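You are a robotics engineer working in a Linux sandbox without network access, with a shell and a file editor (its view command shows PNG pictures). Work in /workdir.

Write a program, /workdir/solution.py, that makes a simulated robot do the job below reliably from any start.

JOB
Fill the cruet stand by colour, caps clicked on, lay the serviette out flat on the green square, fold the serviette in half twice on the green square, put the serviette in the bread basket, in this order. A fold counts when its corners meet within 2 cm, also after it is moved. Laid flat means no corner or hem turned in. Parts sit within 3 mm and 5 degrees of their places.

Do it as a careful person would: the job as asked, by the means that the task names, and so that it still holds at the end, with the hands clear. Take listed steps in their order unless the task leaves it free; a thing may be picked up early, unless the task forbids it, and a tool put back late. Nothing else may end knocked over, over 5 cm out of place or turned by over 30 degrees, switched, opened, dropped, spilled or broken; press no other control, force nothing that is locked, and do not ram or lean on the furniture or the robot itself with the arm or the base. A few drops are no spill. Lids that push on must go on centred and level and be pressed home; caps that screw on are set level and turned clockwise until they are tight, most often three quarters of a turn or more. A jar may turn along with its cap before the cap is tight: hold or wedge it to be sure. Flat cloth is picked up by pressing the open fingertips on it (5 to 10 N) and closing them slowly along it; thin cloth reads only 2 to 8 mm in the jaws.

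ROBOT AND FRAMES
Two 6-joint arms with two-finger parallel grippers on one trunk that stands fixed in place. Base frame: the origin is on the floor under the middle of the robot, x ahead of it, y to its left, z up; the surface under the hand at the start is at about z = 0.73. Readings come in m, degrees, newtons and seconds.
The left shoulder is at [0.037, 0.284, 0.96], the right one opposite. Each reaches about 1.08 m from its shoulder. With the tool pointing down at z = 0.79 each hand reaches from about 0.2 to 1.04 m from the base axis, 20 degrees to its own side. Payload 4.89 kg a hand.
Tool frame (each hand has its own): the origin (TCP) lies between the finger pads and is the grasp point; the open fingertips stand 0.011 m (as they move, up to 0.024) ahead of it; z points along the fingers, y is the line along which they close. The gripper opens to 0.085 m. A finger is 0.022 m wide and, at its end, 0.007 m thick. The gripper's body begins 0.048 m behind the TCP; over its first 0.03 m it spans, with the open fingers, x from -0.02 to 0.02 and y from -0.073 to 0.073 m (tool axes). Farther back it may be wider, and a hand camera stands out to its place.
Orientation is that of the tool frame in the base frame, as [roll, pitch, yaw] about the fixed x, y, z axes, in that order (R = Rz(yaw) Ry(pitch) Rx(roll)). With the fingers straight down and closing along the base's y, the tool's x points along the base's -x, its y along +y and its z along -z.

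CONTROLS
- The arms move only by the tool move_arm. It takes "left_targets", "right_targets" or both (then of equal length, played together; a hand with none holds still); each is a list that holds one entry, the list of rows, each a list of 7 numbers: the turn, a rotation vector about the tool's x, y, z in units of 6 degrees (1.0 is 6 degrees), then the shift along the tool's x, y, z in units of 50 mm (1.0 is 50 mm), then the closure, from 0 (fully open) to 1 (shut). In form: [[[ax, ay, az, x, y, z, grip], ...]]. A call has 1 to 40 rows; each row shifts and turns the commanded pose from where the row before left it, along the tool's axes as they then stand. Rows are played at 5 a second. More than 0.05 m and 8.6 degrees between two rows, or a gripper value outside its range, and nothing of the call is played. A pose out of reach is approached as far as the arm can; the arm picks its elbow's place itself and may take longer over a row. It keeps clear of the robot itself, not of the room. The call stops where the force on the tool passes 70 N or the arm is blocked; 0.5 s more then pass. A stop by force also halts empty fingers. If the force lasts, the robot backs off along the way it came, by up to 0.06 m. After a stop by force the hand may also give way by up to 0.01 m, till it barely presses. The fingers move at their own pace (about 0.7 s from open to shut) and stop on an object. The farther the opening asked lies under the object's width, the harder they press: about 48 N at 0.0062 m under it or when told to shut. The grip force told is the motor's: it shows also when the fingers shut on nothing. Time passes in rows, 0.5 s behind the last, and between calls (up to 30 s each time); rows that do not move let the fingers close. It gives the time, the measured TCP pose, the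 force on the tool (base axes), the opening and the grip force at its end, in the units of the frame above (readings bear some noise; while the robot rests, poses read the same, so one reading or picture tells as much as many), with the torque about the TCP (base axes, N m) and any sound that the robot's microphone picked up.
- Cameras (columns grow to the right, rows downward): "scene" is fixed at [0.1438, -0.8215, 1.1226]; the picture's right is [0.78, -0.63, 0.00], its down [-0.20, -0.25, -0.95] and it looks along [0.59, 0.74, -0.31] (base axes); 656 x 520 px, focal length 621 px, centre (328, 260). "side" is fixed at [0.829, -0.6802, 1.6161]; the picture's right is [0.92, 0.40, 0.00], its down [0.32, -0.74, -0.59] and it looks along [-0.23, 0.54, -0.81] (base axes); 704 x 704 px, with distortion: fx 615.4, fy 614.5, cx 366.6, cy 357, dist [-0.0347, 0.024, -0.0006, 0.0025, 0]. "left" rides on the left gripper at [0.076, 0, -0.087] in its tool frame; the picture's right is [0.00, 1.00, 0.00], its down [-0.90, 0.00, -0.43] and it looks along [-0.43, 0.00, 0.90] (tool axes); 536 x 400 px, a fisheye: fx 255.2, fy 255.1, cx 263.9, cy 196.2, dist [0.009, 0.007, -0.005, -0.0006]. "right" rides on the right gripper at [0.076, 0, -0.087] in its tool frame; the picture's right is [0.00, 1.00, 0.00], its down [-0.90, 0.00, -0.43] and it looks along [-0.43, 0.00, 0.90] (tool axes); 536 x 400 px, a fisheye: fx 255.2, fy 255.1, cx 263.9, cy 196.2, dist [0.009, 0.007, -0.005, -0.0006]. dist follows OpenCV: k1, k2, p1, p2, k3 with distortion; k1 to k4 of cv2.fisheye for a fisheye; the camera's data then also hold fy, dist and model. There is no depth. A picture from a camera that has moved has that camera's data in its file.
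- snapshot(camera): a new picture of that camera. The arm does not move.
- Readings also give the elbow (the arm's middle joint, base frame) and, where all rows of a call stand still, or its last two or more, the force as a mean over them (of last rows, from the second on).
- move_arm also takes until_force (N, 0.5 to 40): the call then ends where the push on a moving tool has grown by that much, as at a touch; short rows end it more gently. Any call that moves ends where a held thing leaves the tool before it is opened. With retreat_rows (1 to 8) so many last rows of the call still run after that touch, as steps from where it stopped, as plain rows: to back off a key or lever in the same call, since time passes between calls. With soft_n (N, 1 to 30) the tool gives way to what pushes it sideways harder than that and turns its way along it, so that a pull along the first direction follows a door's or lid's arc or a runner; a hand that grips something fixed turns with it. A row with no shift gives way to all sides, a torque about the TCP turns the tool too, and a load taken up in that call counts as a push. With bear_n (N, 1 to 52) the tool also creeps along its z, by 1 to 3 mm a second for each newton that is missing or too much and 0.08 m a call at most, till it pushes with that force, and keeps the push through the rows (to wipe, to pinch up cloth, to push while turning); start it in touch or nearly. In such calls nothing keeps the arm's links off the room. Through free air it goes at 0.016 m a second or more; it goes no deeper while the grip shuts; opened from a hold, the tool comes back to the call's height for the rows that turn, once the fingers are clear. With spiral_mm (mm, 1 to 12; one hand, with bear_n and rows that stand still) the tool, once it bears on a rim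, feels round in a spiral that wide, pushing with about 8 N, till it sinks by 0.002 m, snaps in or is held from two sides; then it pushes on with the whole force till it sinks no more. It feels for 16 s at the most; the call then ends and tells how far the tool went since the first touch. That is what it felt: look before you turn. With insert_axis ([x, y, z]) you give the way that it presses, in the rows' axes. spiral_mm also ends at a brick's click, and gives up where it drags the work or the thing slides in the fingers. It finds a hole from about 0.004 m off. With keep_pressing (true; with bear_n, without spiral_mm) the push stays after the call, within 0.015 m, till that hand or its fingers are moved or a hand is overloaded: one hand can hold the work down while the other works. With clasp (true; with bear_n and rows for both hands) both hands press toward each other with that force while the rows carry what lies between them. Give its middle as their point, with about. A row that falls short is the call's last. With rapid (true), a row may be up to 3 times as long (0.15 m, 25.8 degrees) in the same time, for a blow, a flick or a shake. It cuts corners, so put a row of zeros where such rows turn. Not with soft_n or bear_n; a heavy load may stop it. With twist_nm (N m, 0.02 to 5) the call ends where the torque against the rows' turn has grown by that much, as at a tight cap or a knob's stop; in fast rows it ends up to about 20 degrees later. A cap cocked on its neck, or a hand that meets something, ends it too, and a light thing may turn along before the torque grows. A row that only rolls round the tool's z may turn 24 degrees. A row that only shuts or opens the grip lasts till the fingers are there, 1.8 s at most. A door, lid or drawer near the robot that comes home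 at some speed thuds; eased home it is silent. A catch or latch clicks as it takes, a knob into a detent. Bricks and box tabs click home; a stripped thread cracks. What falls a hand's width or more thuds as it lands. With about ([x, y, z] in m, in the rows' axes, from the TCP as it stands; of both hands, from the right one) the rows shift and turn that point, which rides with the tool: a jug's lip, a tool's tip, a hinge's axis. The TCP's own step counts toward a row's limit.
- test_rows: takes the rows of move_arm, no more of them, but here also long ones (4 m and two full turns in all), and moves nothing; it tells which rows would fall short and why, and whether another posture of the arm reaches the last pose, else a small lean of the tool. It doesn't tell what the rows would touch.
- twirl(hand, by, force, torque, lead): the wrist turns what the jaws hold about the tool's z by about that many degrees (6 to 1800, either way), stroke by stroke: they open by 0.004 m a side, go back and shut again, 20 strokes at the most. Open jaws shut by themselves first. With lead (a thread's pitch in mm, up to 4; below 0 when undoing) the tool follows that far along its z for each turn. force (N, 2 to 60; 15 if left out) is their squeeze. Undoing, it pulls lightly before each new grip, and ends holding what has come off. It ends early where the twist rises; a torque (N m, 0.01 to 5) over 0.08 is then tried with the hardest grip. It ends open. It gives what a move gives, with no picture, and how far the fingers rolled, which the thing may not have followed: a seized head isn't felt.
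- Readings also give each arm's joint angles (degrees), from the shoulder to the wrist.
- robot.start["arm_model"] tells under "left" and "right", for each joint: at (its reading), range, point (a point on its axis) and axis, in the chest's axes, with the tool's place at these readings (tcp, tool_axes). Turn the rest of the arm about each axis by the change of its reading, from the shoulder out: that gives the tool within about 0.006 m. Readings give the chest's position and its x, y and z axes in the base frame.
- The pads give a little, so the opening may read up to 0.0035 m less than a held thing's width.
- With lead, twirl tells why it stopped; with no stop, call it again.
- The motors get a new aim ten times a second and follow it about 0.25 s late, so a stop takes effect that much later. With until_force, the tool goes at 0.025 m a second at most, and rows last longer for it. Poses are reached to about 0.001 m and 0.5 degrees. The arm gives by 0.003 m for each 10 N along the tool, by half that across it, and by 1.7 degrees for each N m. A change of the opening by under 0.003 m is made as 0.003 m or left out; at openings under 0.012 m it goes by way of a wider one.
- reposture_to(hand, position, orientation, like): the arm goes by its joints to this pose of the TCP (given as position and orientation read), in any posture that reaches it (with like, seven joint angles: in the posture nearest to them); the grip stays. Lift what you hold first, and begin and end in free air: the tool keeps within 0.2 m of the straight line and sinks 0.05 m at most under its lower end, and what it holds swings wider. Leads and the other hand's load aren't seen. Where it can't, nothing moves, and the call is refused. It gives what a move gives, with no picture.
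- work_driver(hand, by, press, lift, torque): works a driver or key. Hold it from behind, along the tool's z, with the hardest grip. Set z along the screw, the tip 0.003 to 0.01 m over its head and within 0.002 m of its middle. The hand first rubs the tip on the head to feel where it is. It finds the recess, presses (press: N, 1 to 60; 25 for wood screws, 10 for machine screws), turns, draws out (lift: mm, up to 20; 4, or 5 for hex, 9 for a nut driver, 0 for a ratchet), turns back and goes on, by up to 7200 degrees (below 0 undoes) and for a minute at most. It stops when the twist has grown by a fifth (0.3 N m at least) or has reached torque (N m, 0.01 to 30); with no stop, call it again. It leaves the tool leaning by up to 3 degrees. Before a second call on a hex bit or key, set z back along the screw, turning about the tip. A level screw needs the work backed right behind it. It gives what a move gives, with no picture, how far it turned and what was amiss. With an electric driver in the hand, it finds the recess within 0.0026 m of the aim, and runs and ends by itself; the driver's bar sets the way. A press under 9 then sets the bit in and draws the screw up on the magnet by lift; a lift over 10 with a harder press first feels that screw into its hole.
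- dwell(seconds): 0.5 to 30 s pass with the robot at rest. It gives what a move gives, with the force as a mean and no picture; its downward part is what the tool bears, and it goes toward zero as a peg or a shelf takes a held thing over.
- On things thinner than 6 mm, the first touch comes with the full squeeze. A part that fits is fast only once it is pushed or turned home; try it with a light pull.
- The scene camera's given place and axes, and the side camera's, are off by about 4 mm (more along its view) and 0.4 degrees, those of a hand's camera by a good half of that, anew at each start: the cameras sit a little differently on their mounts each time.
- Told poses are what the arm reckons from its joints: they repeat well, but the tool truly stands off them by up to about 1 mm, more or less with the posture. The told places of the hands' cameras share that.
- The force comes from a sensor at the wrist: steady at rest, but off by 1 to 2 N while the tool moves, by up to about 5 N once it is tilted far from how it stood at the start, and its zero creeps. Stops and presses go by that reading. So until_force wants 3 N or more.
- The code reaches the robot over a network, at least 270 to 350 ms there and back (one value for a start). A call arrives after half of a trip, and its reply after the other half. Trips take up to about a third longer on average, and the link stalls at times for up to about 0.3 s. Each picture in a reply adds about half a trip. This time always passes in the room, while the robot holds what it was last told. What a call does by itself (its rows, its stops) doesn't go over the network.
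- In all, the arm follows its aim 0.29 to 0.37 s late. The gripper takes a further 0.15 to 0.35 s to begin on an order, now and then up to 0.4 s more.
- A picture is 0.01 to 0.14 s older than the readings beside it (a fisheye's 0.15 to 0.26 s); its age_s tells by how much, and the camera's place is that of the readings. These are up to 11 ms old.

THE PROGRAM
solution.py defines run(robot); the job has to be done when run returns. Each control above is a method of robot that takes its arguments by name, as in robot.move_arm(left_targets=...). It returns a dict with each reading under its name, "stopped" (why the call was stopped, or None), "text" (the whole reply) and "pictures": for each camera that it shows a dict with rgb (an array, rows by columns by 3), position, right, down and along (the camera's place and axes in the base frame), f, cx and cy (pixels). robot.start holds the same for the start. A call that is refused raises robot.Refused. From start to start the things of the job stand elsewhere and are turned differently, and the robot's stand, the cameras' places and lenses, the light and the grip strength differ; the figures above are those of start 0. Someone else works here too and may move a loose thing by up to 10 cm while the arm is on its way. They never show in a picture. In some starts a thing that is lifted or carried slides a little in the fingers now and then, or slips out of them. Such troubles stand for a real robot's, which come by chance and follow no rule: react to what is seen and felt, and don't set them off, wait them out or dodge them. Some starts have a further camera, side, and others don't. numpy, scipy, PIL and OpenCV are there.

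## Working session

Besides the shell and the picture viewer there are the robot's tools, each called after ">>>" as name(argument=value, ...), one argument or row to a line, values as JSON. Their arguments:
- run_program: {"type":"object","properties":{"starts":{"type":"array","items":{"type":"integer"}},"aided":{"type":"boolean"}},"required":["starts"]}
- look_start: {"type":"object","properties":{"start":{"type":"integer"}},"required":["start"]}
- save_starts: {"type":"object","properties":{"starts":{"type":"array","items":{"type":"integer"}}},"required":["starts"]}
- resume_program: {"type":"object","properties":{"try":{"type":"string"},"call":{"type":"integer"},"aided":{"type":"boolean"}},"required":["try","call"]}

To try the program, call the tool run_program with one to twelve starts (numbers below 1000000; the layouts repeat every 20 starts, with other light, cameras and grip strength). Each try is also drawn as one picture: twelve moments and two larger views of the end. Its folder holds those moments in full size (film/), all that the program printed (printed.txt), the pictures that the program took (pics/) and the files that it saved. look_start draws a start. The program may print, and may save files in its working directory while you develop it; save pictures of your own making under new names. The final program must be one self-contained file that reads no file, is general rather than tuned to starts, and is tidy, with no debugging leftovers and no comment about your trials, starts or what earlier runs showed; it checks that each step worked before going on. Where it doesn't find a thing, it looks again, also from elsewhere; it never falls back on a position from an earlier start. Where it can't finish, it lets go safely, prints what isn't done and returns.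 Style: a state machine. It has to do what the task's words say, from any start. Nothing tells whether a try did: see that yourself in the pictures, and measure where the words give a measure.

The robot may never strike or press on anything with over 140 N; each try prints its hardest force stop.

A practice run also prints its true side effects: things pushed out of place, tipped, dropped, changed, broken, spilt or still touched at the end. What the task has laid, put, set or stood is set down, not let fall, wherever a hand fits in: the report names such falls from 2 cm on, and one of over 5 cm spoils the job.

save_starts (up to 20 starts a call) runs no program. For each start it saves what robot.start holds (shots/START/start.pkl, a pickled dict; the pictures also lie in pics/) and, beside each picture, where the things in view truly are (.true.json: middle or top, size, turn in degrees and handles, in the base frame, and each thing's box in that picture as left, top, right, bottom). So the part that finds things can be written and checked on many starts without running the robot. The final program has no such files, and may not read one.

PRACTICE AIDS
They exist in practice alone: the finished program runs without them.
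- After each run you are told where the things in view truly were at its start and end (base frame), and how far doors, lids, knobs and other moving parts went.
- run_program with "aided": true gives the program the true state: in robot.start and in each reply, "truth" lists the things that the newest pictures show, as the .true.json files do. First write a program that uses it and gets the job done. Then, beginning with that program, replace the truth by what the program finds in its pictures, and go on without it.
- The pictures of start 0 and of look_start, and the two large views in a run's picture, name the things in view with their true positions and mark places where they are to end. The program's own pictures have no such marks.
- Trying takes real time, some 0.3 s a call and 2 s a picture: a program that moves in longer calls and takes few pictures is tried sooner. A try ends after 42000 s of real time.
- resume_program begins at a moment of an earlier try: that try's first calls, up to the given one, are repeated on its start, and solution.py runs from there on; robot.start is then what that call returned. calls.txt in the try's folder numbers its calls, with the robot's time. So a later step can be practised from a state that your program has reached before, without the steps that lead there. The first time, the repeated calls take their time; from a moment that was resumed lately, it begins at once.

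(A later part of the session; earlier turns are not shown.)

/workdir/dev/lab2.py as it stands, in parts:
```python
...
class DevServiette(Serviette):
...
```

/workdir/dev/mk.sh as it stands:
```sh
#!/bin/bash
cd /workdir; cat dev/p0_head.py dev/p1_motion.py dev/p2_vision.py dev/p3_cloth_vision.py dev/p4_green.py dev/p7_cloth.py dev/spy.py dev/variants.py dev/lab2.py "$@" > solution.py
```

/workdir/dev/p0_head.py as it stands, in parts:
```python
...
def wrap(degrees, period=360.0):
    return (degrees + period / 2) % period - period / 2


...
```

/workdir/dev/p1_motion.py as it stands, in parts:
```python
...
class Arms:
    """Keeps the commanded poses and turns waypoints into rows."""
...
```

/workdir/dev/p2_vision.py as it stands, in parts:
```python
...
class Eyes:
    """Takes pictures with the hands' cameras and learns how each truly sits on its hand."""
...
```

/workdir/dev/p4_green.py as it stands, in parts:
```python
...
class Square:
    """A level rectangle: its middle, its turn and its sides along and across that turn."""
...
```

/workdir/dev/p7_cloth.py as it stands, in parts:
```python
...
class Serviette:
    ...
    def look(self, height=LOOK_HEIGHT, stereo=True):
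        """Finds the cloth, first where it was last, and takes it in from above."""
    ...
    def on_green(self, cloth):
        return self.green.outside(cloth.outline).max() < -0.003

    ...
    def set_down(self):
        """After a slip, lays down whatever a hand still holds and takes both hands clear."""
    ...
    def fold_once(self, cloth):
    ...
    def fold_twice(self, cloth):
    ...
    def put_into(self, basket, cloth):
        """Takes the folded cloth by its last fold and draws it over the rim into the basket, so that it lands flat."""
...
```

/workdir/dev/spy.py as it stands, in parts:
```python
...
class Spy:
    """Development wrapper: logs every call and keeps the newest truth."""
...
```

```bash
cd /workdir/dev; cat p7_cloth.py
```

```text
# ---------------------------------------------------------------- handling the serviette

PINCH = 0.04                # the opening from which one layer is pinched up
WIDE_PINCH = 0.056          # and two layers
CORNER_GRIP = 0.036         # from a corner's tip to where it is pinched
CORNER_PRESS = 0.024        # and to where a fingertip slides it
FOLD_LEAD = 0.0045          # the half that lands on top is taken this much shorter
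LOOK_HEIGHT = 0.44
SIGN = {"left": 1, "right": -1}


class Slipped(Exception):
    """The cloth has left the fingers."""


class Fingers:
    """What one or both hands do to cloth that lies on the table."""

    def __init__(self, arms):
        self.arms = arms

    def pose(self, hand, xy, height, yaw, lean=(0, 0), opening=0.0, level=False):
        """Fingertips at a height over xy; level keeps both of them equally high when the arm must lean to reach."""
        pose = Pose(np.zeros(3), yaw, tuple(lean), opening).tip_at(at(xy, TABLE + height))
        way = heading(yaw) * np.sign(heading(yaw) @ (xy - self.arms.base[hand][:2])) if level else None
        return self.arms.within_reach(hand, pose, way)

    def approach(self, poses):
        """Brings the fingertips to just over the table at these poses; false if something is in their way."""
        arms = self.arms
        if len(poses) == 1:
            arms.park(other(*poses))
        legs = {h: arms.over(h, pose.raised(0.03)) + [pose.raised(0.016), pose.raised(0.004)] for h, pose in poses.items()}
        if arms.move(legs):
            arms.rise(poses, 0.05)
            return False
        return True

    def press(self, hands, force):
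        for _ in range(3):
            self.arms.move({h: self.arms.aim[h] for h in hands}, rows=4, bear_n=force)
            if all(self.arms.force(h)[2] > 0.4 * force for h in hands):
                break

    def slide(self, starts, ends):
        """Presses the shut fingertips on the cloth and slides it along the table."""
        arms = self.arms
        if self.approach(starts):
            self.press(starts, 4)
            arms.move({h: arms.aim[h].shifted(ends[h].p - starts[h].p) for h in starts}, 0.02, rows=4, bear_n=4)
            arms.rise(starts, 0.04, 0.02)

    def holds(self, hand):
        return self.arms.aim[hand].opening < 0.001 and 0.0009 < self.arms.width(hand) < 0.02

    def pinch(self, hand, pose, force=7, drift=(0, 0)):
        """Presses the open fingertips on the cloth and shuts them along it, rocking a little, while the hand drifts."""
        arms = self.arms
        for extra in (0, 5):
            if extra:
                arms.move({hand: [arms.aim[hand].raised(0.012), pose.raised(0.02), pose.raised(0.004)]}, 0.01)
            self.press([hand], force + extra)
            aim = arms.aim[hand]
            steps = [replace(aim.spread(pose.opening * (1 - k / 10)).shifted(at(drift, 0) * k / 10), yaw=aim.yaw + k % 2)
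                     for k in range(1, 11)]
            arms.move({hand: steps + steps[-1:]})
            if self.holds(hand):
                return
        raise Slipped

    def unpinch(self, shifts, opening=PINCH + 0.01):
        """Opens the fingers while they press on the table, which draws the pinched fold flat again."""
        arms = self.arms
        self.press(shifts, 4)
        steps = {h: [replace(arms.aim[h].spread(opening * k / 8).shifted(at(shift * k / 8, 0)), yaw=arms.aim[h].yaw + k % 2)
                     for k in (1, 2, 3, 4, 5, 6, 7, 8, 8)] for h, shift in shifts.items()}
        arms.move(steps)
        arms.rise(shifts, 0.04, 0.015)

    def carry(self, legs, step, **options):
        """A move with the cloth in the fingers."""
        stopped = self.arms.move(legs, step, **options)
        if stopped == OUT_OF_REACH and not options:
            self.arms.move({h: poses[-1] if isinstance(poses, list) else poses for h, poses in legs.items()}, step)
        elif stopped and not options:
            raise Slipped
        if not all(self.holds(h) for h in legs):
            raise Slipped

    def let_go(self, hands, away):
        """Opens the fingers from a fold and tips it over as they leave."""
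        arms = self.arms
        arms.move({h: arms.aim[h].spread(0.02) for h in hands})
        arms.move({h: [arms.aim[h].shifted(at(0.01 * away, 0.015)), arms.aim[h].shifted(at(0.015 * away, 0.06))] for h in hands}, 0.015)


def lay_path(end, trail, length, low):
    """Places and heights along which a hanging length of cloth is swept onto the table and drawn out to the end."""
    return [(end + run * trail, height) for run, height in
            ((length + 0.055, length + 0.012), (length - 0.015, length - 0.03), (0.012, low + 0.022), (0, low))]


class Serviette:
    """Spreads, folds and carries the serviette."""

    def __init__(self, arms, eyes):
        self.arms, self.eyes, self.fingers = arms, eyes, Fingers(arms)
        self.green = self.where = None
        self.drags = self.squarings = 0

    # ---- looking

    def find_green(self):
        for xy in ((0.62, 0.25), (0.75, 0.45), (0.55, 0.0), (0.8, 0.1)):
            for _ in range(3):
                plan = Plan(self.eyes.look("left", xy, LOOK_HEIGHT), xy, 0.45, TABLE, 0.002)
                patch = green_patch(plan)
                if patch.sum() * plan.cell ** 2 < 0.02:
                    break
                square = Square.around(plan.xy[patch])
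                if abs(square.size[0] - square.size[1]) < 0.015 and square.size.min() > SIDE + 0.03:
                    return self.measure_green(plan.view, square)
                xy = square.centre + 0.5 * (square.centre - xy)
        raise Stuck("the green square is not to be seen")

    def measure_green(self, first, square):
        views = [first] + [self.eyes.look("left", square.centre, height, yaw)
                           for height, yaw in ((LOOK_HEIGHT, 90), (0.33, 0), (LOOK_HEIGHT, -90))]
        sightings = [(view, green_edges(view, square), None) for view in views]
        shape = lambda x: Square(x[:2], np.degrees(x[2]), (x[3], x[3]))
        misfit = lambda x, view, pixels, _: shape(x).outside(view.points(pixels, TABLE))
        self.green = shape(self.eyes.calibrate("left", [s for s in sightings if len(s[1]) > 8], misfit,
                                               [*square.centre, np.radians(square.turn), square.size.mean()]))

    def look(self, height=LOOK_HEIGHT, stereo=True):
        """Finds the cloth, first where it was last, and takes it in from above."""
        places = [self.green.point(0, aside) for aside in (-0.3, 0, -0.6, 0.3)]
        for xy in places if self.where is None else [self.where] + places:
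            for _ in range(3):
                cloth = Cloth(Plan(self.eyes.look("left", xy, height), xy, 0.32))
                if not cloth.found:
                    break
                self.where = (cloth.points.min(0) + cloth.points.max(0)) / 2
                if cloth.whole and gap(self.where, xy) < 0.07:
                    if stereo and cloth.corners and not cloth.open:
                        cloth = Cloth(cloth.plan, Plan(self.eyes.look("left", xy + [0, 0.14], height), xy, 0.32))
                    return cloth
                xy, height = self.where, height + (0 if cloth.whole else 0.03)
        raise Stuck("the serviette is not to be seen")

    # ---- spreading

    def on_green(self, cloth):
        return self.green.outside(cloth.outline).max() < -0.003

    def spread(self, cloth):
        """One step towards a flat cloth on the green square."""
        if cloth.open and self.squarings < 3 and self.square_up(cloth):
            self.squarings += 1
            return
        plan = self.plan_lift(cloth)
        if plan:
            self.squarings = 0
            self.lift_and_lay(*plan)
        else:
            self.tease(cloth)

    def square_up(self, cloth):
        """Slides two corners of an open cloth to their places, so that the rest is drawn flat behind them."""
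        arms, green, options = self.arms, self.green, []
        tips, ideal = cloth.squared()
        shift = green.centre - tips.mean(0)
        slack = np.array([(tip - place) @ c.inward for tip, place, c in zip(tips, ideal, cloth.corners)]).clip(0)
        for i in range(4):
            pair = [i, (i + 1) % 4]
            out = heading(green.turn + 90 * round((bearing(tips[pair].mean(0) - tips.mean(0)) - green.turn) / 90))
            need = shift @ out
            middle = green.centre + out * np.clip(0.025 - need, 0, 0.028)
            middle = middle - across(out) * (shift @ across(out) - np.clip(shift @ across(out), -max(need, 0.025), max(need, 0.025)))
            starts = [tips[k] + CORNER_PRESS * cloth.corners[k].inward for k in pair]
            ends = [middle + (SIDE / 2 + 0.002 - CORNER_PRESS / np.sqrt(2)) * (out + side * across(out)) for side in (-1, 1)]
            options.append((need + 2 * slack[pair].sum(), out, starts, ends))
        for _, out, starts, ends in sorted(options, key=lambda option: -option[0])[:2]:
            order = np.argsort([-(start @ [0.5, 1]) for start in starts])
            begin, finish = {}, {}
            for hand, k in zip(HANDS, order):
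                lean = max((self.fingers.pose(hand, xy, 0, 0).lean for xy in (starts[k], ends[k])), key=np.linalg.norm)
                yaw = bearing(starts[k] - arms.base[hand][:2])
                begin[hand], finish[hand] = (self.fingers.pose(hand, xy, 0, yaw, lean) for xy in (starts[k], ends[k]))
            if all(self.on_table(start) for start in starts) and arms.can_go(**{h: arms.over(h, begin[h]) + [finish[h]] for h in HANDS}):
                self.fingers.slide(begin, finish)
                self.where = np.mean(ends, 0) - out * SIDE / 2
                return True
        return False

    def on_table(self, xy):
        """Whether a spot is clear of the table's near edge."""
        return (xy - self.green.centre) @ self.green.axes[0] > -self.green.size[0] / 2 + 0.005

    def tease(self, cloth):
        """Drags the cloth by a free corner, else by its rim, so that what lies tucked under it trails out."""
        self.drags += 1
        green, options = self.green, []
        core = cloth.plan.xy[ndimage.binary_erosion(cloth.mask, iterations=14)]
        core = core if len(core) else cloth.points
        room = Square(green.point(0.02, -0.03), green.turn, (0.32, 0.48))
        for turn in range(0, 360, 15):
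            way = heading(turn)
            grips = [(c.tip + CORNER_PRESS * c.inward, -(c.ahead, c.behind)[k] @ way + 0.3 * ((self.drags + k) % 2))
                     for c in cloth.corners if -c.inward @ way > 0.2 for k in (0, 1)]
            if not grips or self.drags % 3 == 1:
                grips = [(core[np.argmax(core @ way)], -2.0 if cloth.corners and self.drags % 3 != 1 else 0.0)]
            for start, merit in grips:
                runs = np.arange(0.04, 0.25, 0.01)
                nearest = cloth.outline[np.argmin(cloth.outline @ green.axes[0])]
                runs = [run for run in runs if room.outside(start + run * way) < 0
                        and (way @ green.axes[0] >= 0 or self.on_table(nearest + run * way))]
                if runs and self.on_table(start + 0.02 * green.axes[0]):
                    end = start + max(runs) * way
                    options.append((merit + 5 * max(runs) - gap(end, green.point(0.05, 0)), start, end))
        if not options:
            raise Stuck("the serviette lies where it can't be dragged")
        _, start, end = max(options, key=lambda option: option[0])
        yaw = wrap(bearing(end - start) + 90, 180)
        lean = max((self.fingers.pose("left", xy, 0, yaw).lean for xy in (start, end)), key=np.linalg.norm)
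        self.fingers.slide(*({"left": self.fingers.pose("left", xy, 0, yaw, lean)} for xy in (start, end)))
        self.where = self.where + 0.8 * (end - start)

    def plan_lift(self, cloth):
        """The best way for both hands to take two corners of one hem: grips, and whether the cloth lies beyond them."""
        arms, plans = self.arms, []
        for a, b in cloth.hems():
            for corners, beyond in (({"left": a, "right": b}, 1), ({"left": b, "right": a}, -1)):
                turn = wrap(bearing(corners["left"].tip - corners["right"].tip) - 90)
                if abs(turn) < 105 and self.on_table(a.tip + 0.02 * a.inward) and self.on_table(b.tip + 0.02 * b.inward):
                    merit = min(a.match, b.match) + 0.15 * beyond - abs(turn) / 500 - 20 * max(a.height, b.height)
                    plans.append((merit, corners, beyond, turn))
        for _, corners, beyond, turn in sorted(plans, key=lambda plan: -plan[0]):
            crowd = np.clip((0.26 - gap(corners["left"].tip, corners["right"].tip)) * 170, 0, 24)
            grips, drifts, yaws = {}, {}, {}
            for hand, corner in corners.items():
                spot, yaw = corner.tip + CORNER_GRIP * corner.inward, -SIGN[hand] * (90 - 45 * beyond)
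                start = yaw + turn + wrap(bearing(corner.inward) - yaw - turn)
                azimuth = bearing(spot - arms.base[hand][:2])
                flip = 0 if abs(start - azimuth) < 145 else -180 * np.sign(start - azimuth)
                grips[hand] = self.fingers.pose(hand, spot, 0, start + flip, crowd * corner.inward, PINCH, True)
                drifts[hand] = -SIGN[hand] * beyond * across(corner.inward) * PINCH / 2
                yaws[hand] = yaw + flip
            if arms.can_go(**{h: arms.over(h, pose) for h, pose in grips.items()}):
                return grips, drifts, yaws, beyond
        return None

    def lift_and_lay(self, grips, drifts, yaws, beyond):
        """Lifts the cloth by two corners, draws their hem taut and lays it down with the rest trailing out behind."""
        arms, fingers, green = self.arms, self.fingers, self.green
        if not fingers.approach(grips):
            return
        for hand in HANDS:
            fingers.pinch(hand, grips[hand], drift=drifts[hand])
        ahead, aside = green.axes
        centre = green.point(0.02 * beyond, 0)
        if beyond < 0:
            centre = centre - aside * max(centre[1] - 0.14, 0)
        path = lay_path(centre - beyond * ahead * (SIDE / 2 - 0.035), beyond * ahead, SIDE - 0.025, 0.003)

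        def pair(xy, height, apart):
            crowd = np.clip((0.21 - apart) * 200, 0, 22)
            return {h: fingers.pose(h, xy + SIGN[h] * aside * apart / 2, height, green.turn + yaws[h], -SIGN[h] * crowd * aside,
                                    level=height < 0.03) for h in HANDS}

        apart = lambda: gap(arms.measured("left").tip, arms.measured("right").tip) - 0.005
        top = (path[0][0], SIDE + 0.06)
        high = pair(*top, min(apart(), 0.205))
        fingers.carry({h: [arms.aim[h].raised(0.02), arms.within_reach(h, arms.aim[h].raised(0.26)), high[h]] for h in HANDS}, 0.035)
        fingers.carry(pair(*top, SIDE - 0.02), 0.005, until_force=3)
        stages = [pair(xy, height, apart()) for xy, height in path]
        fingers.carry({h: [stage[h] for stage in stages] for h in HANDS}, 0.03)
        fingers.unpinch({h: 0.025 * unit(SIGN[h] * aside - beyond * ahead) for h in HANDS})
        self.where = centre

    def set_down(self):
        """After a slip, lays down whatever a hand still holds and takes both hands clear."""
        arms, fingers = self.arms, self.fingers
        holding = [h for h in HANDS if fingers.holds(h)]
        for hand in HANDS:
            if hand not in holding:
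                arms.move({hand: arms.aim[hand].spread(PINCH).raised(0.05)})
                arms.park(hand)
        for hand in holding:
            aim = arms.aim[hand]
            height = aim.tip[2] - TABLE
            if height > 0.03:
                end = self.green.point(-0.05, -0.1 if hand == "right" else 0.05)
                arms.move({hand: fingers.pose(hand, end, 0.004, aim.yaw)}, 0.03)
            fingers.unpinch({hand: np.zeros(2)})
        self.where = self.green.centre

    # ---- folding

    def fold_grips(self, spots, openings):
        """Grips at both ends of the line along which the cloth is to fold, leaning apart where they are close."""
        line = unit(spots["left"] - spots["right"])
        crowd = np.clip((0.2 - gap(*spots.values())) * 200, 0, 20)
        yaws = {h: wrap(bearing(line), 90) - 90 * SIGN[h] * (abs(line[1]) > abs(line[0])) for h in HANDS}
        return {h: self.fingers.pose(h, spots[h], 0, yaws[h], -SIGN[h] * crowd * line, openings[h], True) for h in HANDS}

    def lay_fold(self, grips, end, trail):
        """Lifts the cloth by its pinched middle line, so that the halves hang together, and lays them down as one."""
        arms, fingers = self.arms, self.fingers
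        line = grips["left"].tip[:2] - grips["right"].tip[:2]
        level, turn = across(trail) * np.sign(across(trail) @ line), wrap(bearing(line) - self.green.turn, 90)
        crowd = np.clip((0.2 - np.linalg.norm(line)) * 200, 0, 20)
        length = SIDE / 2 - PINCH / 2
        legs = {h: [arms.aim[h].raised(0.02), arms.within_reach(h, grips[h].spread(0).raised(length + 0.025))] +
                [fingers.pose(h, xy + SIGN[h] * level * np.linalg.norm(line) / 2, height, grips[h].yaw - turn, -SIGN[h] * crowd * level)
                 for xy, height in lay_path(end, trail, length, 0.008)] for h in HANDS}
        fingers.carry(legs, 0.022)
        fingers.let_go(HANDS, -trail)
        self.where = end + trail * SIDE / 5

    def fold_once(self, cloth):
        ahead, aside = self.green.axes
        tips = np.array([c.tip for c in cloth.corners])
        middles = (tips + np.roll(tips, 1, 0)) / 2
        far, near = middles[np.argmax(middles @ ahead)], middles[np.argmin(middles @ ahead)]
        line = unit(far - near)
        spots = {"left": far - 0.02 * line + FOLD_LEAD * across(line), "right": near + 0.02 * line + FOLD_LEAD * across(line)}
        grips = self.fold_grips(spots, {"left": PINCH, "right": PINCH})
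        if self.fingers.approach(grips):
            for hand in HANDS:
                self.fingers.pinch(hand, grips[hand])
            self.lay_fold(grips, self.green.point(0, -0.135), aside)

    def fold_twice(self, cloth):
        arms, fingers, green = self.arms, self.fingers, self.green
        box = cloth.box()
        spots = {h: box.point(FOLD_LEAD, SIGN[h] * (box.size[1] / 2 - 0.022)) for h in HANDS}
        grips = self.fold_grips(spots, {"left": V['wide'], "right": V['spine']})
        if not fingers.approach(grips):
            return
        for hand in V['order']:
            fingers.pinch(hand, grips[hand], V['force'] if hand == "left" else 8)
        fingers.carry({h: arms.aim[h].raised(0.04) for h in HANDS}, 0.015)
        self.has_both_layers(box)
        self.lay_fold(grips, green.point(-0.09, (box.centre - green.centre) @ green.axes[1]), green.axes[0])

    def has_both_layers(self, box):
        return True

    # ---- into the basket

    def put_into(self, basket, cloth):
        """Takes the folded cloth by its last fold and draws it over the rim into the basket, so that it lands flat."""
        arms, fingers, box = self.arms, self.fingers, cloth.box()
        opening = PINCH + 0.006
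        grip = fingers.pose("right", box.point(opening / 2 - 0.012 - box.size[0] / 2, 0.012), 0, box.turn + 90, opening=opening, level=True)
        if not fingers.approach({"right": grip}):
            return
        fingers.pinch("right", grip, 6, box.axes[0] * opening / 2)
        over = lambda out, height: fingers.pose("right", basket.point(0, basket.size[1] / 2 + out), height, basket.turn)
        aim = arms.aim["right"]
        fingers.carry({"right": [aim.raised(0.05), arms.within_reach("right", aim.raised(0.19)), over(0.14, 0.19), over(0.06, 0.155)]}, 0.03)
        fingers.carry({"right": [over(0.04, 0.15), over(-0.03, 0.12), over(-0.08, 0.06), over(-0.125, 0.025), over(-0.15, 0.01)]}, 0.015)
        fingers.let_go(["right"], -basket.axes[1])
        self.where = basket.centre
```

```bash
cd /workdir/dev; for f in spy.py variants.py lab2.py lab3.py e7.py e6.py fake2.py looks.py signed.py sumry.py cam.py show.py e2.py; do echo "#### $f"; cat $f; done
```

```text
#### spy.py
import time
LOG=open('log.txt','w')
def log(*a): print(*a,file=LOG,flush=True)
def say(*a): print(*a,flush=True); log(*a)
class Spy:
    """Development wrapper: logs every call and keeps the newest truth."""
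    def __init__(s,robot):
        s.r=robot; s.start=robot.start; s.Refused=robot.Refused; s.n=0; s.truth={}; s.note(robot.start); s.t0=time.time(); s.clock=robot.start['clock']
    def note(s,rep):
        for t in rep.get('truth') or []: s.truth[t['name']]=t
    def __getattr__(s,name):
        def f(**k):
            rep=getattr(s.r,name)(**k); s.n+=1; s.note(rep); c=rep.get('clock',s.clock)
            opts={a:b for a,b in k.items() if not a.endswith('_targets')}
            st=(rep.get('stopped') or '').replace('the force on the tool changed by as much as was asked; the commanded pose now lies on the row\'s line, as far along as the tool got','touch')
            log(f"#{s.n} t{time.time()-s.t0:.0f} c{c:.1f} {name if name!='move_arm' else 'mv'} {opts or ''} {st}",
              *[f"{h[0].upper()}{rep[h+'_position']} F{rep[h+'_ft_force']} w{rep[h+'_grip_width']}" for h in('left','right') if h+'_targets' in k and h+'_position' in rep],
              *[l for l in rep['text'].split('\n') if not l.startswith(('clock','left_','right_','left joints','right joints','chest','stopped','taken'))])
            s.clock=c
            return rep
        return f
#### variants.py
VARIANTS={(0.591, 0.195): ('low', 'perp', 0.024, 'two', 'edge'), (0.627, 0.142): ('high', 'perp', 0.024, 'one', 'corner'), (0.646, 0.04): ('low', 'par', 0.024, 'two', 'centre'), (0.553, 0.091): ('high', 'par', 0.024, 'two', 'edge2'), (0.552, 0.1): ('low', 'diag', 0.024, 'one', 'edge'), (0.56, 0.03): ('high', 'diag', 0.024, 'two', 'corner'), (0.56, -0.018): ('low', 'perp', 0.018, 'one', 'centre'), (0.646, 0.034): ('high', 'perp', 0.018, 'two', 'edge'), (0.558, 0.054): ('low', 'perp', 0.032, 'two', 'corner'), (0.626, 0.024): ('high', 'perp', 0.032, 'one', 'edge2'), (0.561, 0.025): ('low', 'par', 0.018, 'two',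 'edge'), (0.62, -0.014): ('high', 'par', 0.032, 'two', 'centre')}
#### lab2.py
def draw(cloth,tag,truth=None):
    draw.k=getattr(draw,'k',0)+1; pl=cloth.plan
    im=np.clip(pl.rgb,0,255).astype(np.uint8)[:,:,::-1].copy(); px=lambda q:tuple(map(int,((np.asarray(q)[:2]-pl.origin)/pl.cell)[::-1].round()))
    if truth:
        for i,q in enumerate(truth['own_corners']): cv2.circle(im,px(q),3,(255,0,0),-1); cv2.putText(im,str(i),px(np.array(q[:2])+0.004),0,0.6,(255,0,0),2)
    for w in getattr(cloth,'wedges',[]):
        ok=any(w is c for c in cloth.corners)
        if ok: cv2.circle(im,px(w.tip),9,(0,0,0),2)
        elif w.match>0.55: cv2.circle(im,px(w.tip),9,(0,0,255),2)
    c=px(cloth.centre if cloth.found else pl.xy[320,320]); x0,y0=np.clip(np.array(c)-220,0,im.shape[0]-440); im=im[y0:y0+440,x0:x0+440].copy()
    cv2.putText(im,tag+(f" {truth['lies_open']}" if truth else ''),(5,428),0,1.0,(0,0,255),3); cv2.imwrite(f'look_{draw.k:02d}.png',im)
def traced(cls,*names):
    for name in names:
        def wrap_(f,name=name):
            def g(s,*a,**k):
                log('DO',name); DevServiette.tag=name[:9]; return f(s,*a,**k)
            return g
        setattr(cls,name,wrap_(getattr(cls,name)))
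class DevServiette(Serviette):
    tag='heap'
    def look(s,*a,**k):
        cl=super().look(*a,**k); s.report(cl); return cl
    def report(s,cl):
        t=s.arms.robot.truth.get('serviette'); tag={'fold_once':'half','fold_twic':'quarter','put_into':'basket'}.get(s.tag,s.tag); draw(cl,tag,t)
        if not cl.found: return
        b=cl.box(); o=b.outside(cl.outline)
        log('LOOK',draw.k,tag,'A%.4f'%cl.area,len(cl.corners),len(list(cl.hems())),'open',cl.open,'flat',cl.flat,'box',b.size.round(3),round(o.min(),3),round(o.max(),3),[(w.tip.round(3).tolist(),float(round(w.match,2)),round(w.height,3),np.round(w.margins,3).tolist()) for w in cl.corners])
        if t:
            C=np.array(t['own_corners']); log('TRUE',t['lies_open'],t['top_z'],t['own_corners'],'sides',[round(gap(C[i],C[i-1]),3) for i in range(4)],'diags',round(gap(C[0],C[2]),3),round(gap(C[1],C[3]),3))
    def has_both_layers(s,box):
        w=[s.arms.width(h) for h in HANDS]; shot(s.eyes,'left',f"{V['wide']} {V['force']} {V['order'][0]} w{w}"); log('LAYERS',w,box.centre.round(3),box.size.round(3),corners(s.arms.robot)); return True
traced(DevServiette,'square_up','tease','lift_and_lay','set_down','fold_once','fold_twice','put_into')
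_pinch=Fingers.pinch
def pinch_(s,hand,*a,**k):
    try: _pinch(s,hand,*a,**k)
    finally: log('P',hand,s.arms.width(hand))
Fingers.pinch=pinch_
_say=say
def say(*a): log(*a)
#### lab3.py
def setup(robot):
    r=Spy(robot); arms=Arms(r); eyes=Eyes(arms); S=DevServiette(arms,eyes)
    t=r.truth.get('green square')
    if t: S.green=Square(t['top'][:2],0,(0.38,0.38))
    return r,arms,eyes,S
def shot(eyes,hand,tag,crop=None):
    v=eyes.take(hand); im=v.rgb[:,:,::-1].copy(); shot.k=getattr(shot,'k',0)+1
    if crop: im=im[crop[0]:crop[1],crop[2]:crop[3]].copy()
    cv2.putText(im,tag,(5,20),0,0.55,(0,0,255),2); cv2.imwrite(f'shot_{shot.k:02d}.png',im); return v
def nip(S,hand,pose,opening,force,rows,shift=(0,0),wiggle=0.0,end=0.0,bear=False):
    arms=S.arms; pose=pose.spread(opening)
    arms.move({hand:arms.over(hand,pose.raised(0.03))+[pose.raised(0.03)]}); arms.move({hand:pose.raised(0.005)},0.015)
    arms.move({hand:arms.aim[hand]},rows=4,bear_n=force); aim=arms.aim[hand]; c0=arms.reply['clock']
    steps=[replace(aim.spread(opening+(end-opening)*k/rows).shifted(at(np.array(shift)*k/rows,0)),yaw=aim.yaw+wiggle*(k%2)) for k in range(1,rows+1)]
    arms.move({hand:steps+steps[-1:]},**({'bear_n':force} if bear else {}))
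    return f"w{arms.width(hand)*1e3:.1f} F{arms.force(hand)[2]:.0f} {arms.reply['clock']-c0:.1f}s"
def corners(r): return (np.array(r.truth['serviette']['own_corners'])*1e3).astype(int).tolist()
def rel(r):
    C=np.array(r.truth['serviette']['own_corners']); D=np.linalg.norm(C[:,None]-C,axis=-1).max()
    return f"spread {D*1e3:.0f} "+str(np.round((C-C.mean(0))*1e3).astype(int).tolist()).replace(' ','')+f" at {C.mean(0).round(3)} top {r.truth['serviette']['top_z']}"
#### e7.py
def run(robot):
    global V
    n=int(robot.start['left_position'][0]*1e4+robot.start['right_position'][1]*1e4)%6
    wide,force=((0.056,12),(0.044,16),(0.064,8))[n%3]
    V=dict(wide=wide,force=force,spine=0.044,order=HANDS[::(-1,1)[n%2]]); _say(V)
    r=Spy(robot); arms=Arms(r); eyes=Eyes(arms); S=DevServiette(arms,eyes)
    S.find_green(); log('GREEN',S.green.centre,S.green.turn,S.green.size,eyes.mount['left'].round(4))
    for k in range(15):
        cl=S.look()
        if cl.flat and S.on_green(cl) or k==14 or time.time()-r.t0>2500: break
        try: S.spread(cl)
        except Slipped: S.set_down()
    _say('flat',cl.flat,k,r.truth['serviette']['lies_open'],'t',round(time.time()-r.t0))
    if not cl.open: return
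    try:
        S.fold_once(cl); cl=S.look(0.36,False)
        S.fold_twice(cl); cl=S.look(0.32,False)
        B=r.truth['basket']; basket=Square(B['top'][:2],wrap(B['yaw'],90),(0.2,0.2))
        eyes.look('right',basket.centre,0.3); S.put_into(basket,cl)
    except Slipped: _say('slipped'); S.set_down(); S.look(); return
    S.report(Cloth(Plan(eyes.look('right',basket.centre,0.3),basket.centre,0.32)))
    _say(rel(r)[:10],'t',round(time.time()-r.t0))
#### e6.py
def run(robot):
    global V
    V=dict(close='plain')
    r,arms,eyes,S=setup(robot); _say(rel(r)); arms.park('left')
    op=0.046
    res=nip(S,'right',S.pose('right',np.array([0.58-0.012+op/2,0.172]),0,-90+180,level=True,opening=op),op,6,10,(op/2,0))
    arms.rise(['right'],0.05,0.015); shot(eyes,'right',res); _say(res,rel(r))
    B=np.array([0.852,-0.431]); rim=B[1]+0.1; P=lambda y,z:S.pose('right',np.array([B[0],rim+y]),z-TABLE,180)
    P=lambda y,z:S.pose('right',np.array([B[0],rim+y]),z-TABLE,0)
    arms.move({'right':[arms.within_reach('right',arms.aim['right'].raised(0.15)),P(0.14,0.93),P(0.06,0.885)]},0.03); r.snapshot(camera='scene'); shot(eyes,'right','hang'); _say(arms.width('right'),rel(r))
    arms.move({'right':[P(0.04,0.88),P(-0.03,0.85),P(-0.08,0.79),P(-0.125,0.755),P(-0.15,0.74)]},0.015); shot(eyes,'right','laid'); _say(rel(r),arms.force('right'))
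    arms.move({'right':arms.aim['right'].spread(0.02)},rows=1); arms.move({'right':[arms.aim['right'].shifted(np.array([0,-0.01,0.015])),arms.aim['right'].shifted(np.array([0,-0.012,0.06]))]},0.01)
    arms.move({'right':eyes.viewpoint('right',B,0.25)}); shot(eyes,'right','end'); _say(rel(r))
#### fake2.py
"""Kinematic stand-in with a flat painted world, for catching coding errors."""
import sys; sys.path.insert(0,'/workdir/dev'); sys.path.insert(0,'/workdir')
from fake import *
import solution as S
class Fake2(Fake):
    def __init__(s,k):
        super().__init__(k); s.tr=truth(k); s.G=np.array(s.tr['green square']['top'][:2]); s.cloth=(s.G+[0,-0.25],20,(0.296,0.25)); s.pinches=0; [t.update(lies_open=1.0) for t in s.start['truth'] if t['name']=='serviette']
    def move_arm(s,**k):
        r=super().move_arm(**k)
        for h in('left','right'): r[h+'_ft_force']=[0,0,k.get('bear_n',0)]
        if k.get('bear_n')==4 and len(list(k.values())[0][0])>=4 and abs(list(k.values())[0][0][0][3])>0.01: s.cloth=(s.G+[0,-0.01],2,s.cloth[2])
        if k.get('bear_n',0)>=6:
            s.pinches+=1
            s.cloth=[s.cloth,(s.G+[0,-0.1],2,(0.296,0.296)),(s.G+[0,-0.1],8,(0.296,0.296)),(s.G+[0,-0.08],0,(0.29,0.145)),(s.G+[0,-0.08],0,(0.29,0.145)),(s.G+[-0.04,-0.08],0,(0.145,0.145)),(s.G+[-0.04,-0.08],0,(0.145,0.145)),(np.array(s.tr['basket']['top'][:2]),0,(0.145,0.145))][min(s.pinches,7)]
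        return r
    def snapshot(s,camera):
        if camera not in s.T: return dict(s.rep,pictures={camera:s.start["pictures"][camera]},text="")
        p=dict(s.start['pictures'][camera]); P,R=s.T[camera]
        p['position']=(P+R@np.array([0.076,0,-0.087])).tolist(); p['right']=(R@[0,1,0]).tolist(); p['down']=(R@[-0.9,0,-0.43]).tolist(); p['along']=(R@[-0.43,0,0.9]).tolist()
        v=S.View(p); uv=np.moveaxis(np.indices((400,536)),0,-1)[...,::-1].astype(float); xy=v.points(uv,0.73)
        wood=np.array([170,134,97.]); im=np.tile(wood,(400,536,1))
        col=lambda a,b,v:wood*np.exp([v-a,v,v+b])
        im[np.abs(xy-s.G).max(-1)<0.19]=col(0.53,0.15,0)
        c,t,sz=s.cloth; q=(xy-c)@np.array([S.heading(t),S.heading(t+90)]).T+np.array(sz)/2; m=((q>0)&(q<sz)).all(-1)
        im[m]=col(0.1,-0.5,0.3); w=(np.abs((q-0.023+0.0195)%0.039-0.0195)<0.004).any(-1); im[m&w]=col(0.2,0.15,0.4)
        p['rgb']=np.clip(cv2.GaussianBlur(im,(0,0),0.8),0,255).astype(np.uint8)
        return dict(s.rep,pictures={camera:p},text='')
if __name__=='__main__':
    import os; os.makedirs('/tmp/w',exist_ok=True); os.chdir('/tmp/w')
    S.run(Fake2(int(sys.argv[1])))
#### looks.py
import sys; sys.path.insert(0,'/workdir/dev')
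from cam import *
run=sys.argv[1]; sc=float(sys.argv[2]); pat=sys.argv[3]; ss=sys.argv[4:]; rows=[]
for s in ss:
    ims=[cv2.resize(cv2.imread(f),None,fx=sc,fy=sc,interpolation=cv2.INTER_AREA) for f in sorted(glob.glob(f'runs/{run}_start{s}/look_{pat}.png'))]
    if ims: cv2.putText(ims[0],s,(5,22),0,0.8,(255,255,0),2); rows.append(grid(ims,len(ims)))
cv2.imwrite('/tmp/a.png',grid(rows,1))
#### signed.py
import sys,re,ast,numpy as np
run=sys.argv[1]
for s in sys.argv[2:]:
    L=open(f'runs/{run}_start{s}/log.txt').read().split('\n'); out=[]; prev=None
    for i,l in enumerate(L):
        if l.startswith('LOOK'): tag=l.split()[2]
        if l.startswith('TRUE'):
            C=np.array(ast.literal_eval(l[l.index('[['):l.index(']]')+2]))*1e3; D=np.linalg.norm(C[:,None]-C,axis=-1)
            if tag=='half' and prev is not None and ptag not in('half','quarter','basket'):
                o=np.argsort(prev[:,0]); near=sorted(o[:2],key=lambda k:prev[k,1]); far=sorted(o[2:],key=lambda k:prev[k,1])
                out.append(f"\n   flat {popen} | top-bottom near {(C[near[1]]-C[near[0]])[:2].round().astype(int)} far {(C[far[1]]-C[far[0]])[:2].round().astype(int)}")
            if tag=='quarter' and ptag=='half':
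                ref=C[near[1]]; out.append(f"| vs L4: L1 {(C[far[1]]-ref)[:2].round().astype(int)} L2 {(C[far[0]]-ref)[:2].round().astype(int)} L3 {(C[near[0]]-ref)[:2].round().astype(int)} spread {D.max():.0f}")
            if tag=='basket': out.append(f"| basket {D.max():.0f}")
            prev=C; ptag=tag; popen=l.split()[1]
    print(s,' '.join(out).lstrip('\n'))
#### sumry.py
import sys,re,ast,numpy as np
run=sys.argv[1]
for s in sys.argv[2:]:
    L=open(f'runs/{run}_start{s}/log.txt').read().split('\n'); out=[]
    for i,l in enumerate(L):
        if l.startswith('LOOK'): tag=l.split()[2]
        if l.startswith('TRUE') and tag in('half','quarter','basket','last'):
            C=np.array(ast.literal_eval(l[l.index('[['):l.index(']]')+2])); D=np.linalg.norm(C[:,None]-C,axis=-1)+np.eye(4)*9
            if tag=='half': out.append(f"half {np.round(np.sort(D.min(1))[[0,3]]*1e3)}")
            elif tag!='last': out.append(f"{tag} {np.round((D*(D<9)).max()*1e3)} top {l.split()[2]} "+str(np.round((C-np.median(C,0))[:,:2]*1e3).astype(int).tolist()).replace(' ',''))
        if l.startswith(('FOLD','CARRY')): out.append(l)
    print(s,' | '.join(out))
#### cam.py
import numpy as np, cv2, json, glob, pickle
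def project(p,P):
    P=np.asarray(P,float); d=P-np.asarray(p['position'])
    x=d@np.asarray(p['right']); y=d@np.asarray(p['down']); z=d@np.asarray(p['along'])
    fx=p['f']; fy=p.get('fy',fx); m=p.get('model')
    if m=='fisheye':
        k=p['dist']; r=np.hypot(x,y); th=np.arctan2(r,z); t2=th*th
        s=th*(1+t2*(k[0]+t2*(k[1]+t2*(k[2]+t2*k[3]))))/np.maximum(r,1e-12)
        u,v=x*s,y*s
    else:
        u,v=x/z,y/z
        if m=='radial':
            k1,k2,p1,p2,k3=p['dist']; r2=u*u+v*v; g=1+r2*(k1+r2*(k2+r2*k3))
            u,v=u*g+2*p1*u*v+p2*(r2+2*u*u), v*g+p1*(r2+2*v*v)+2*p2*u*v
    return np.stack([fx*u+p['cx'],fy*v+p['cy']],-1)
def ortho(p,c,half,res,z):
    n=int(2*half/res); a=(np.arange(n)-(n-1)/2)*res
    X,Y=np.meshgrid(c[0]+a,c[1]+a,indexing='ij')
    uv=project(p,np.stack([X,Y,np.full_like(X,z)],-1)).astype(np.float32)
    return cv2.remap(p['rgb'],uv[...,0],uv[...,1],cv2.INTER_CUBIC)
def truth(s):
    T={}
    for f in glob.glob(f'/workdir/shots/{s}/pics/*.true.json'):
        for t in json.load(open(f))['things']: T[t['name']]=t
    return T
def start(s): return pickle.load(open(f'/workdir/shots/{s}/start.pkl','rb'))
def grid(ims,cols):
    h=max(i.shape[0] for i in ims); w=max(i.shape[1] for i in ims)
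    ims=[cv2.copyMakeBorder(i,0,h-i.shape[0],0,w-i.shape[1],0) for i in ims]
    while len(ims)%cols: ims.append(np.zeros_like(ims[0]))
    return np.vstack([np.hstack(ims[i:i+cols]) for i in range(0,len(ims),cols)])
def loadpic(f):
    p=json.load(open(f[:-4]+'.json')); p['rgb']=cv2.imread(f)[:,:,::-1].copy(); return p
#### show.py
import sys; sys.path.insert(0,'/workdir/dev')
from cam import *
import os
cols=int(sys.argv[1]); sc=float(sys.argv[2]); ims=[]
for f in sys.argv[3:]:
    im=cv2.imread(f); im=cv2.resize(im,None,fx=sc,fy=sc,interpolation=cv2.INTER_AREA if sc<1 else cv2.INTER_CUBIC)
    cv2.putText(im,'/'.join(f.split('/')[1:]).replace('pics/','').replace('start','s')[:-4],(5,18),0,0.55,(0,255,255),2); ims.append(im)
cv2.imwrite('/tmp/a.png',grid(ims,cols))
#### e2.py
HOLE={'oil':-0.093,'vinegar':-0.027,'salt':0.036,'pepper':0.096}
def cruets(b,names):
    T=dict(b.truth); st=T['cruet stand']; a=np.radians(st['yaw']); u=np.array([np.cos(a),np.sin(a)]); sc=np.array(st['centre'][:2])
    yaw=(st['yaw']+180)%360-180
    b.go(right=([sc[0]-0.03,sc[1]+0.05,0.98],leaned(0,[-15,0]))); b.snap('right')
    b.go(right=([sc[0]-0.05,sc[1],0.90],down(yaw))); b.snap('right')
    b.go(right=[([sc[0]-0.05,sc[1],0.90],down(0)),(None,down(-yaw))]); b.snap('right')
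    b.go(right=(None,down(0)))
    for n in names:
        tall=n in('oil','vinegar'); c=T[n+' cruet']['centre']; w=0.04 if tall else 0.034; z=0.796 if tall else 0.780
        h=sc+u*HOLE[n]
        b.go(right=([c[0],c[1],0.875],down(yaw),clo(w+0.016))); b.snap('right')
        b.go(right=([c[0],c[1],z],),step=0.025)
        b.go(right=(None,None,1.0))
        b.go(right=[([c[0],c[1],z+0.11],),([*h,z+0.11],),([*h,z+0.05],)]); b.snap('right')
        b.go(right=([*h,z+0.028],),step=0.02)
        r=b.go(right=([*h,z-0.004],),step=0.004,until_force=5)
        if b.pose('right')[0][2]>z+0.015:
            r=b.go(right=(None,),nmin=3,bear_n=10,spiral_mm=4); print(r['text'])
        b.go(right=(None,None,clo(w+0.014)))
        b.go(right=([*h,0.89],)); b.snap('right'); print(b.truth[n+' cruet'],b.truth['cruet stand'],h)
    for n in names:
        tall=n in('oil','vinegar'); c=b.truth[n+' cap']['centre']; w=0.026 if tall else 0.032; z=0.7585
        t=b.truth[n+' cruet']; h=t['centre'][:2]; top=t['foot_top_z'][1]
        b.go(right=[([c[0],c[1],0.89],down(yaw),clo(w+0.016)),([c[0],c[1],0.82],)]); b.snap('right')
        b.go(right=([c[0],c[1],z],),step=0.025)
        b.go(right=(None,None,1.0))
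        zz=top+z-0.73
        b.go(right=[([c[0],c[1],0.90],),([*h,0.90],),([*h,zz+0.02],)]); b.snap('right')
        b.go(right=([*h,zz+0.004],),step=0.02)
        r=b.go(right=([*h,zz-0.016],),step=0.002,until_force=6)
        r=b.go(right=(None,),nmin=8,bear_n=30); print(r['text']); print(r.keys())
        b.snap('right'); print(b.truth[n+' cap'],b.truth[n+' cruet'])
        b.go(right=(None,None,clo(w+0.014)))
        b.go(right=([*h,top+0.045],)); b.go(right=(None,None,1.0))
        b.go(right=([*h,top+0.028],),step=0.003,until_force=6)
        r=b.go(right=(None,),nmin=8,bear_n=50); print(r['text'])
        b.go(right=([*h,0.90],None,clo(0.05))); b.snap('right'); print(b.truth[n+' cap'],b.truth[n+' cruet'])
    b.snap('scene')

def at_tip(pt,R,h=0.0):
    """TCP so that the shut fingertips' lowest edge is h over the point"""
    return np.array([pt[0],pt[1],TABLE+h+0.011*abs(R[2,0])])-0.024*R[:,2]
def pinch2(b,L,Rr,RL,RR,w=0.028,z0=0.06):
    b.go(left=[(at_tip(L,RL,z0+0.04),RL,clo(w)),(at_tip(L,RL,z0),),(at_tip(L,RL,0.006),)],right=[(at_tip(Rr,RR,z0+0.04),RR,clo(w)),(at_tip(Rr,RR,z0),),(at_tip(Rr,RR,0.006),)])
    b.go(left=[(None,)]*4+[(None,None,clo(w*(1-k/5))) for k in range(1,6)],right=[(None,)]*4+[(None,None,clo(w*(1-k/5))) for k in range(1,6)],bear_n=7)
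def cloth(b,variant):
    S=b.truth['serviette']; G=np.array(b.truth['green square']['top'][:2]); C=np.array(S['own_corners'])[:,:2]; cen=np.array(S['centre'][:2])
    un=lambda v:v/np.linalg.norm(v)
    L=C[3]+0.015*un(cen-C[3]); Rr=C[2]+0.008*un(cen-C[2]); e=un(L-Rr); a=np.degrees(np.arctan2(e[1],e[0]))-90
    pinch2(b,L,Rr,leaned(a-90,-15*e),leaned(a+90,15*e))
    d=np.linalg.norm(L-Rr)
    for rnd in range(2):
        pl,_=b.pose('left'); pr,_=b.pose('right')
        RL=leaned(-90,[0,-20]); RR=leaned(90,[0,20])
        x0=G[0]+0.1; y0=G[1]-0.02
        RL=leaned(-90,[20,-15]); RR=leaned(90,[20,20])
        b.go(left=[(pl+[0,0,0.10],),([x0,y0+d/2,1.12],RL)],right=[(pr+[0,0,0.10],),([x0,y0-d/2,1.12],RR)])
        b.snap('left'); b.snap('scene')
        r=b.go(left=([x0,y0+0.17,1.12],),right=([x0,y0-0.17,1.12],),step=0.005,until_force=3)
        b.snap('scene'); print(b.truth['serviette'])
        pl,_=b.pose('left'); pr,_=b.pose('right'); d=pl[1]-pr[1]-0.004
        path=[(x0+0.06,1.06),(x0+0.03,1.0),(x0-0.10,0.86),(G[0]-0.10,0.78),(G[0]-0.14,0.762)]
        b.go(left=[([x,y0+d/2,z],) for x,z in path],right=[([x,y0-d/2,z],) for x,z in path],step=0.03)
        b.snap('scene')
        b.go(left=(None,None,clo(0.03)),right=(None,None,clo(0.03)))
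        pl,_=b.pose('left'); pr,_=b.pose('right')
        b.go(left=[(pl+[0,0,0.05],),([G[0],G[1],1.0],leaned(0,[-15,0]))],right=[(pr+[0,0,0.05],),([G[0]-0.1,G[1]-0.35,0.95],)])
        b.snap('left'); print(b.truth['serviette'])
        if rnd==1 or not variant: break
        C=np.array(b.truth['serviette']['own_corners'])[:,:2]; cen=C.mean(0); F=C[np.argsort(-C[:,0])[:2]]; F=F[np.argsort(-F[:,1])]
        L=F[0]+0.027*un(cen-F[0]); Rr=F[1]+0.027*un(cen-F[1]); d=np.linalg.norm(L-Rr)-0.03
        pinch2(b,L,Rr,leaned(-90,[0,0]),leaned(90,[0,25]))
def run(robot):
    b=Bot(robot); k=robot.start['left_position']
    if abs(k[0]-0.5907)<1e-3: cruets(b,['salt','vinegar'])
    elif abs(k[0]-0.5516)<1e-3: cruets(b,['pepper','oil'])
    else: cloth(b,abs(k[0]-0.5601)<1e-3)
```

```bash
cd /workdir/dev; cat fake.py; cat > t_fold.py <<'E'
import sys; sys.path.insert(0,'/workdir/dev')
from fake2 import *
import os; os.makedirs('/tmp/w',exist_ok=True); os.chdir('/tmp/w')
class F(Fake2):
    def move_arm(s,**k):
        c=s.cloth; r=super().move_arm(**k); s.cloth=c; return r
for k in map(int,sys.argv[1:]):
    f=F(k); S.V=dict(wide=0.056,force=12,spine=0.044,order=S.HANDS)
    r=S.Spy(f); arms=S.Arms(r); eyes=S.Eyes(arms); V=S.DevServiette(arms,eyes); V.green=S.Square(f.G,0,(0.38,0.38))
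    f.cloth=(f.G,2,(0.294,0.294)); V.where=f.G; cl=V.look(); print(k,cl.open,cl.flat,V.on_green(cl),cl.area)
    V.fold_once(cl); f.cloth=(f.G+[0,-0.08],1,(0.3,0.15)); cl=V.look(0.36,False)
    V.fold_twice(cl); f.cloth=(f.G+[-0.04,-0.08],1,(0.15,0.15)); cl=V.look(0.32,False)
    B=f.tr['basket']; V.put_into(S.Square(B['top'][:2],S.wrap(B['yaw'],90),(0.2,0.2)),cl); V.set_down()
    print(r.n)
E
cd /workdir; dev/mk.sh dev/lab3.py dev/e7.py; python3 dev/t_fold.py 0 3 12 2>&1 | tail -20
```

```text
"""Kinematic stand-in for catching coding errors before a real try."""
import sys; sys.path.insert(0,'/workdir/dev'); sys.path.insert(0,'/workdir')
from cam import *
from scipy.spatial.transform import Rotation as Rot
class Fake:
    class Refused(Exception): pass
    def __init__(s,k):
        s.start=start(k); s.start['truth']=list(truth(k).values()); s.rep=dict(s.start); s.k=k
        s.T={h:(np.array(s.start[h+'_position']),Rot.from_euler('xyz',s.start[h+'_orientation'],degrees=True).as_matrix()) for h in('left','right')}
    def move_arm(s,**k):
        s.rep=dict(s.rep,stopped=None,text='')
        for h in('left','right'):
            if h+'_targets' in k:
                rows=k[h+'_targets'][0]; assert 1<=len(rows)<=40; p,R=s.T[h]
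                for r in rows:
                    assert np.linalg.norm(r[:3])*6<=8.6*(3 if k.get("rapid") else 1) and np.linalg.norm(r[3:6])<=(3 if k.get("rapid") else 1) and 0<=r[6]<=1,r
                    p=p+R@np.array(r[3:6])*0.05; R=R@Rot.from_rotvec(np.array(r[:3])*6,degrees=True).as_matrix()
                s.T[h]=(p,R); s.rep[h+'_position']=p.round(4).tolist(); s.rep[h+'_orientation']=Rot.from_matrix(R).as_euler('xyz',degrees=True).tolist(); s.rep[h+'_grip_width']=max(0.085*(1-r[6]),0.0016)
        return s.rep
    def snapshot(s,camera): return dict(s.rep,pictures={camera:s.start['pictures'][camera]},text='')
    def test_rows(s,**k): return dict(s.rep,text='')
0 True True True 0.086768
39
3 True True True 0.086768
39
12 True True True 0.086768
39
```

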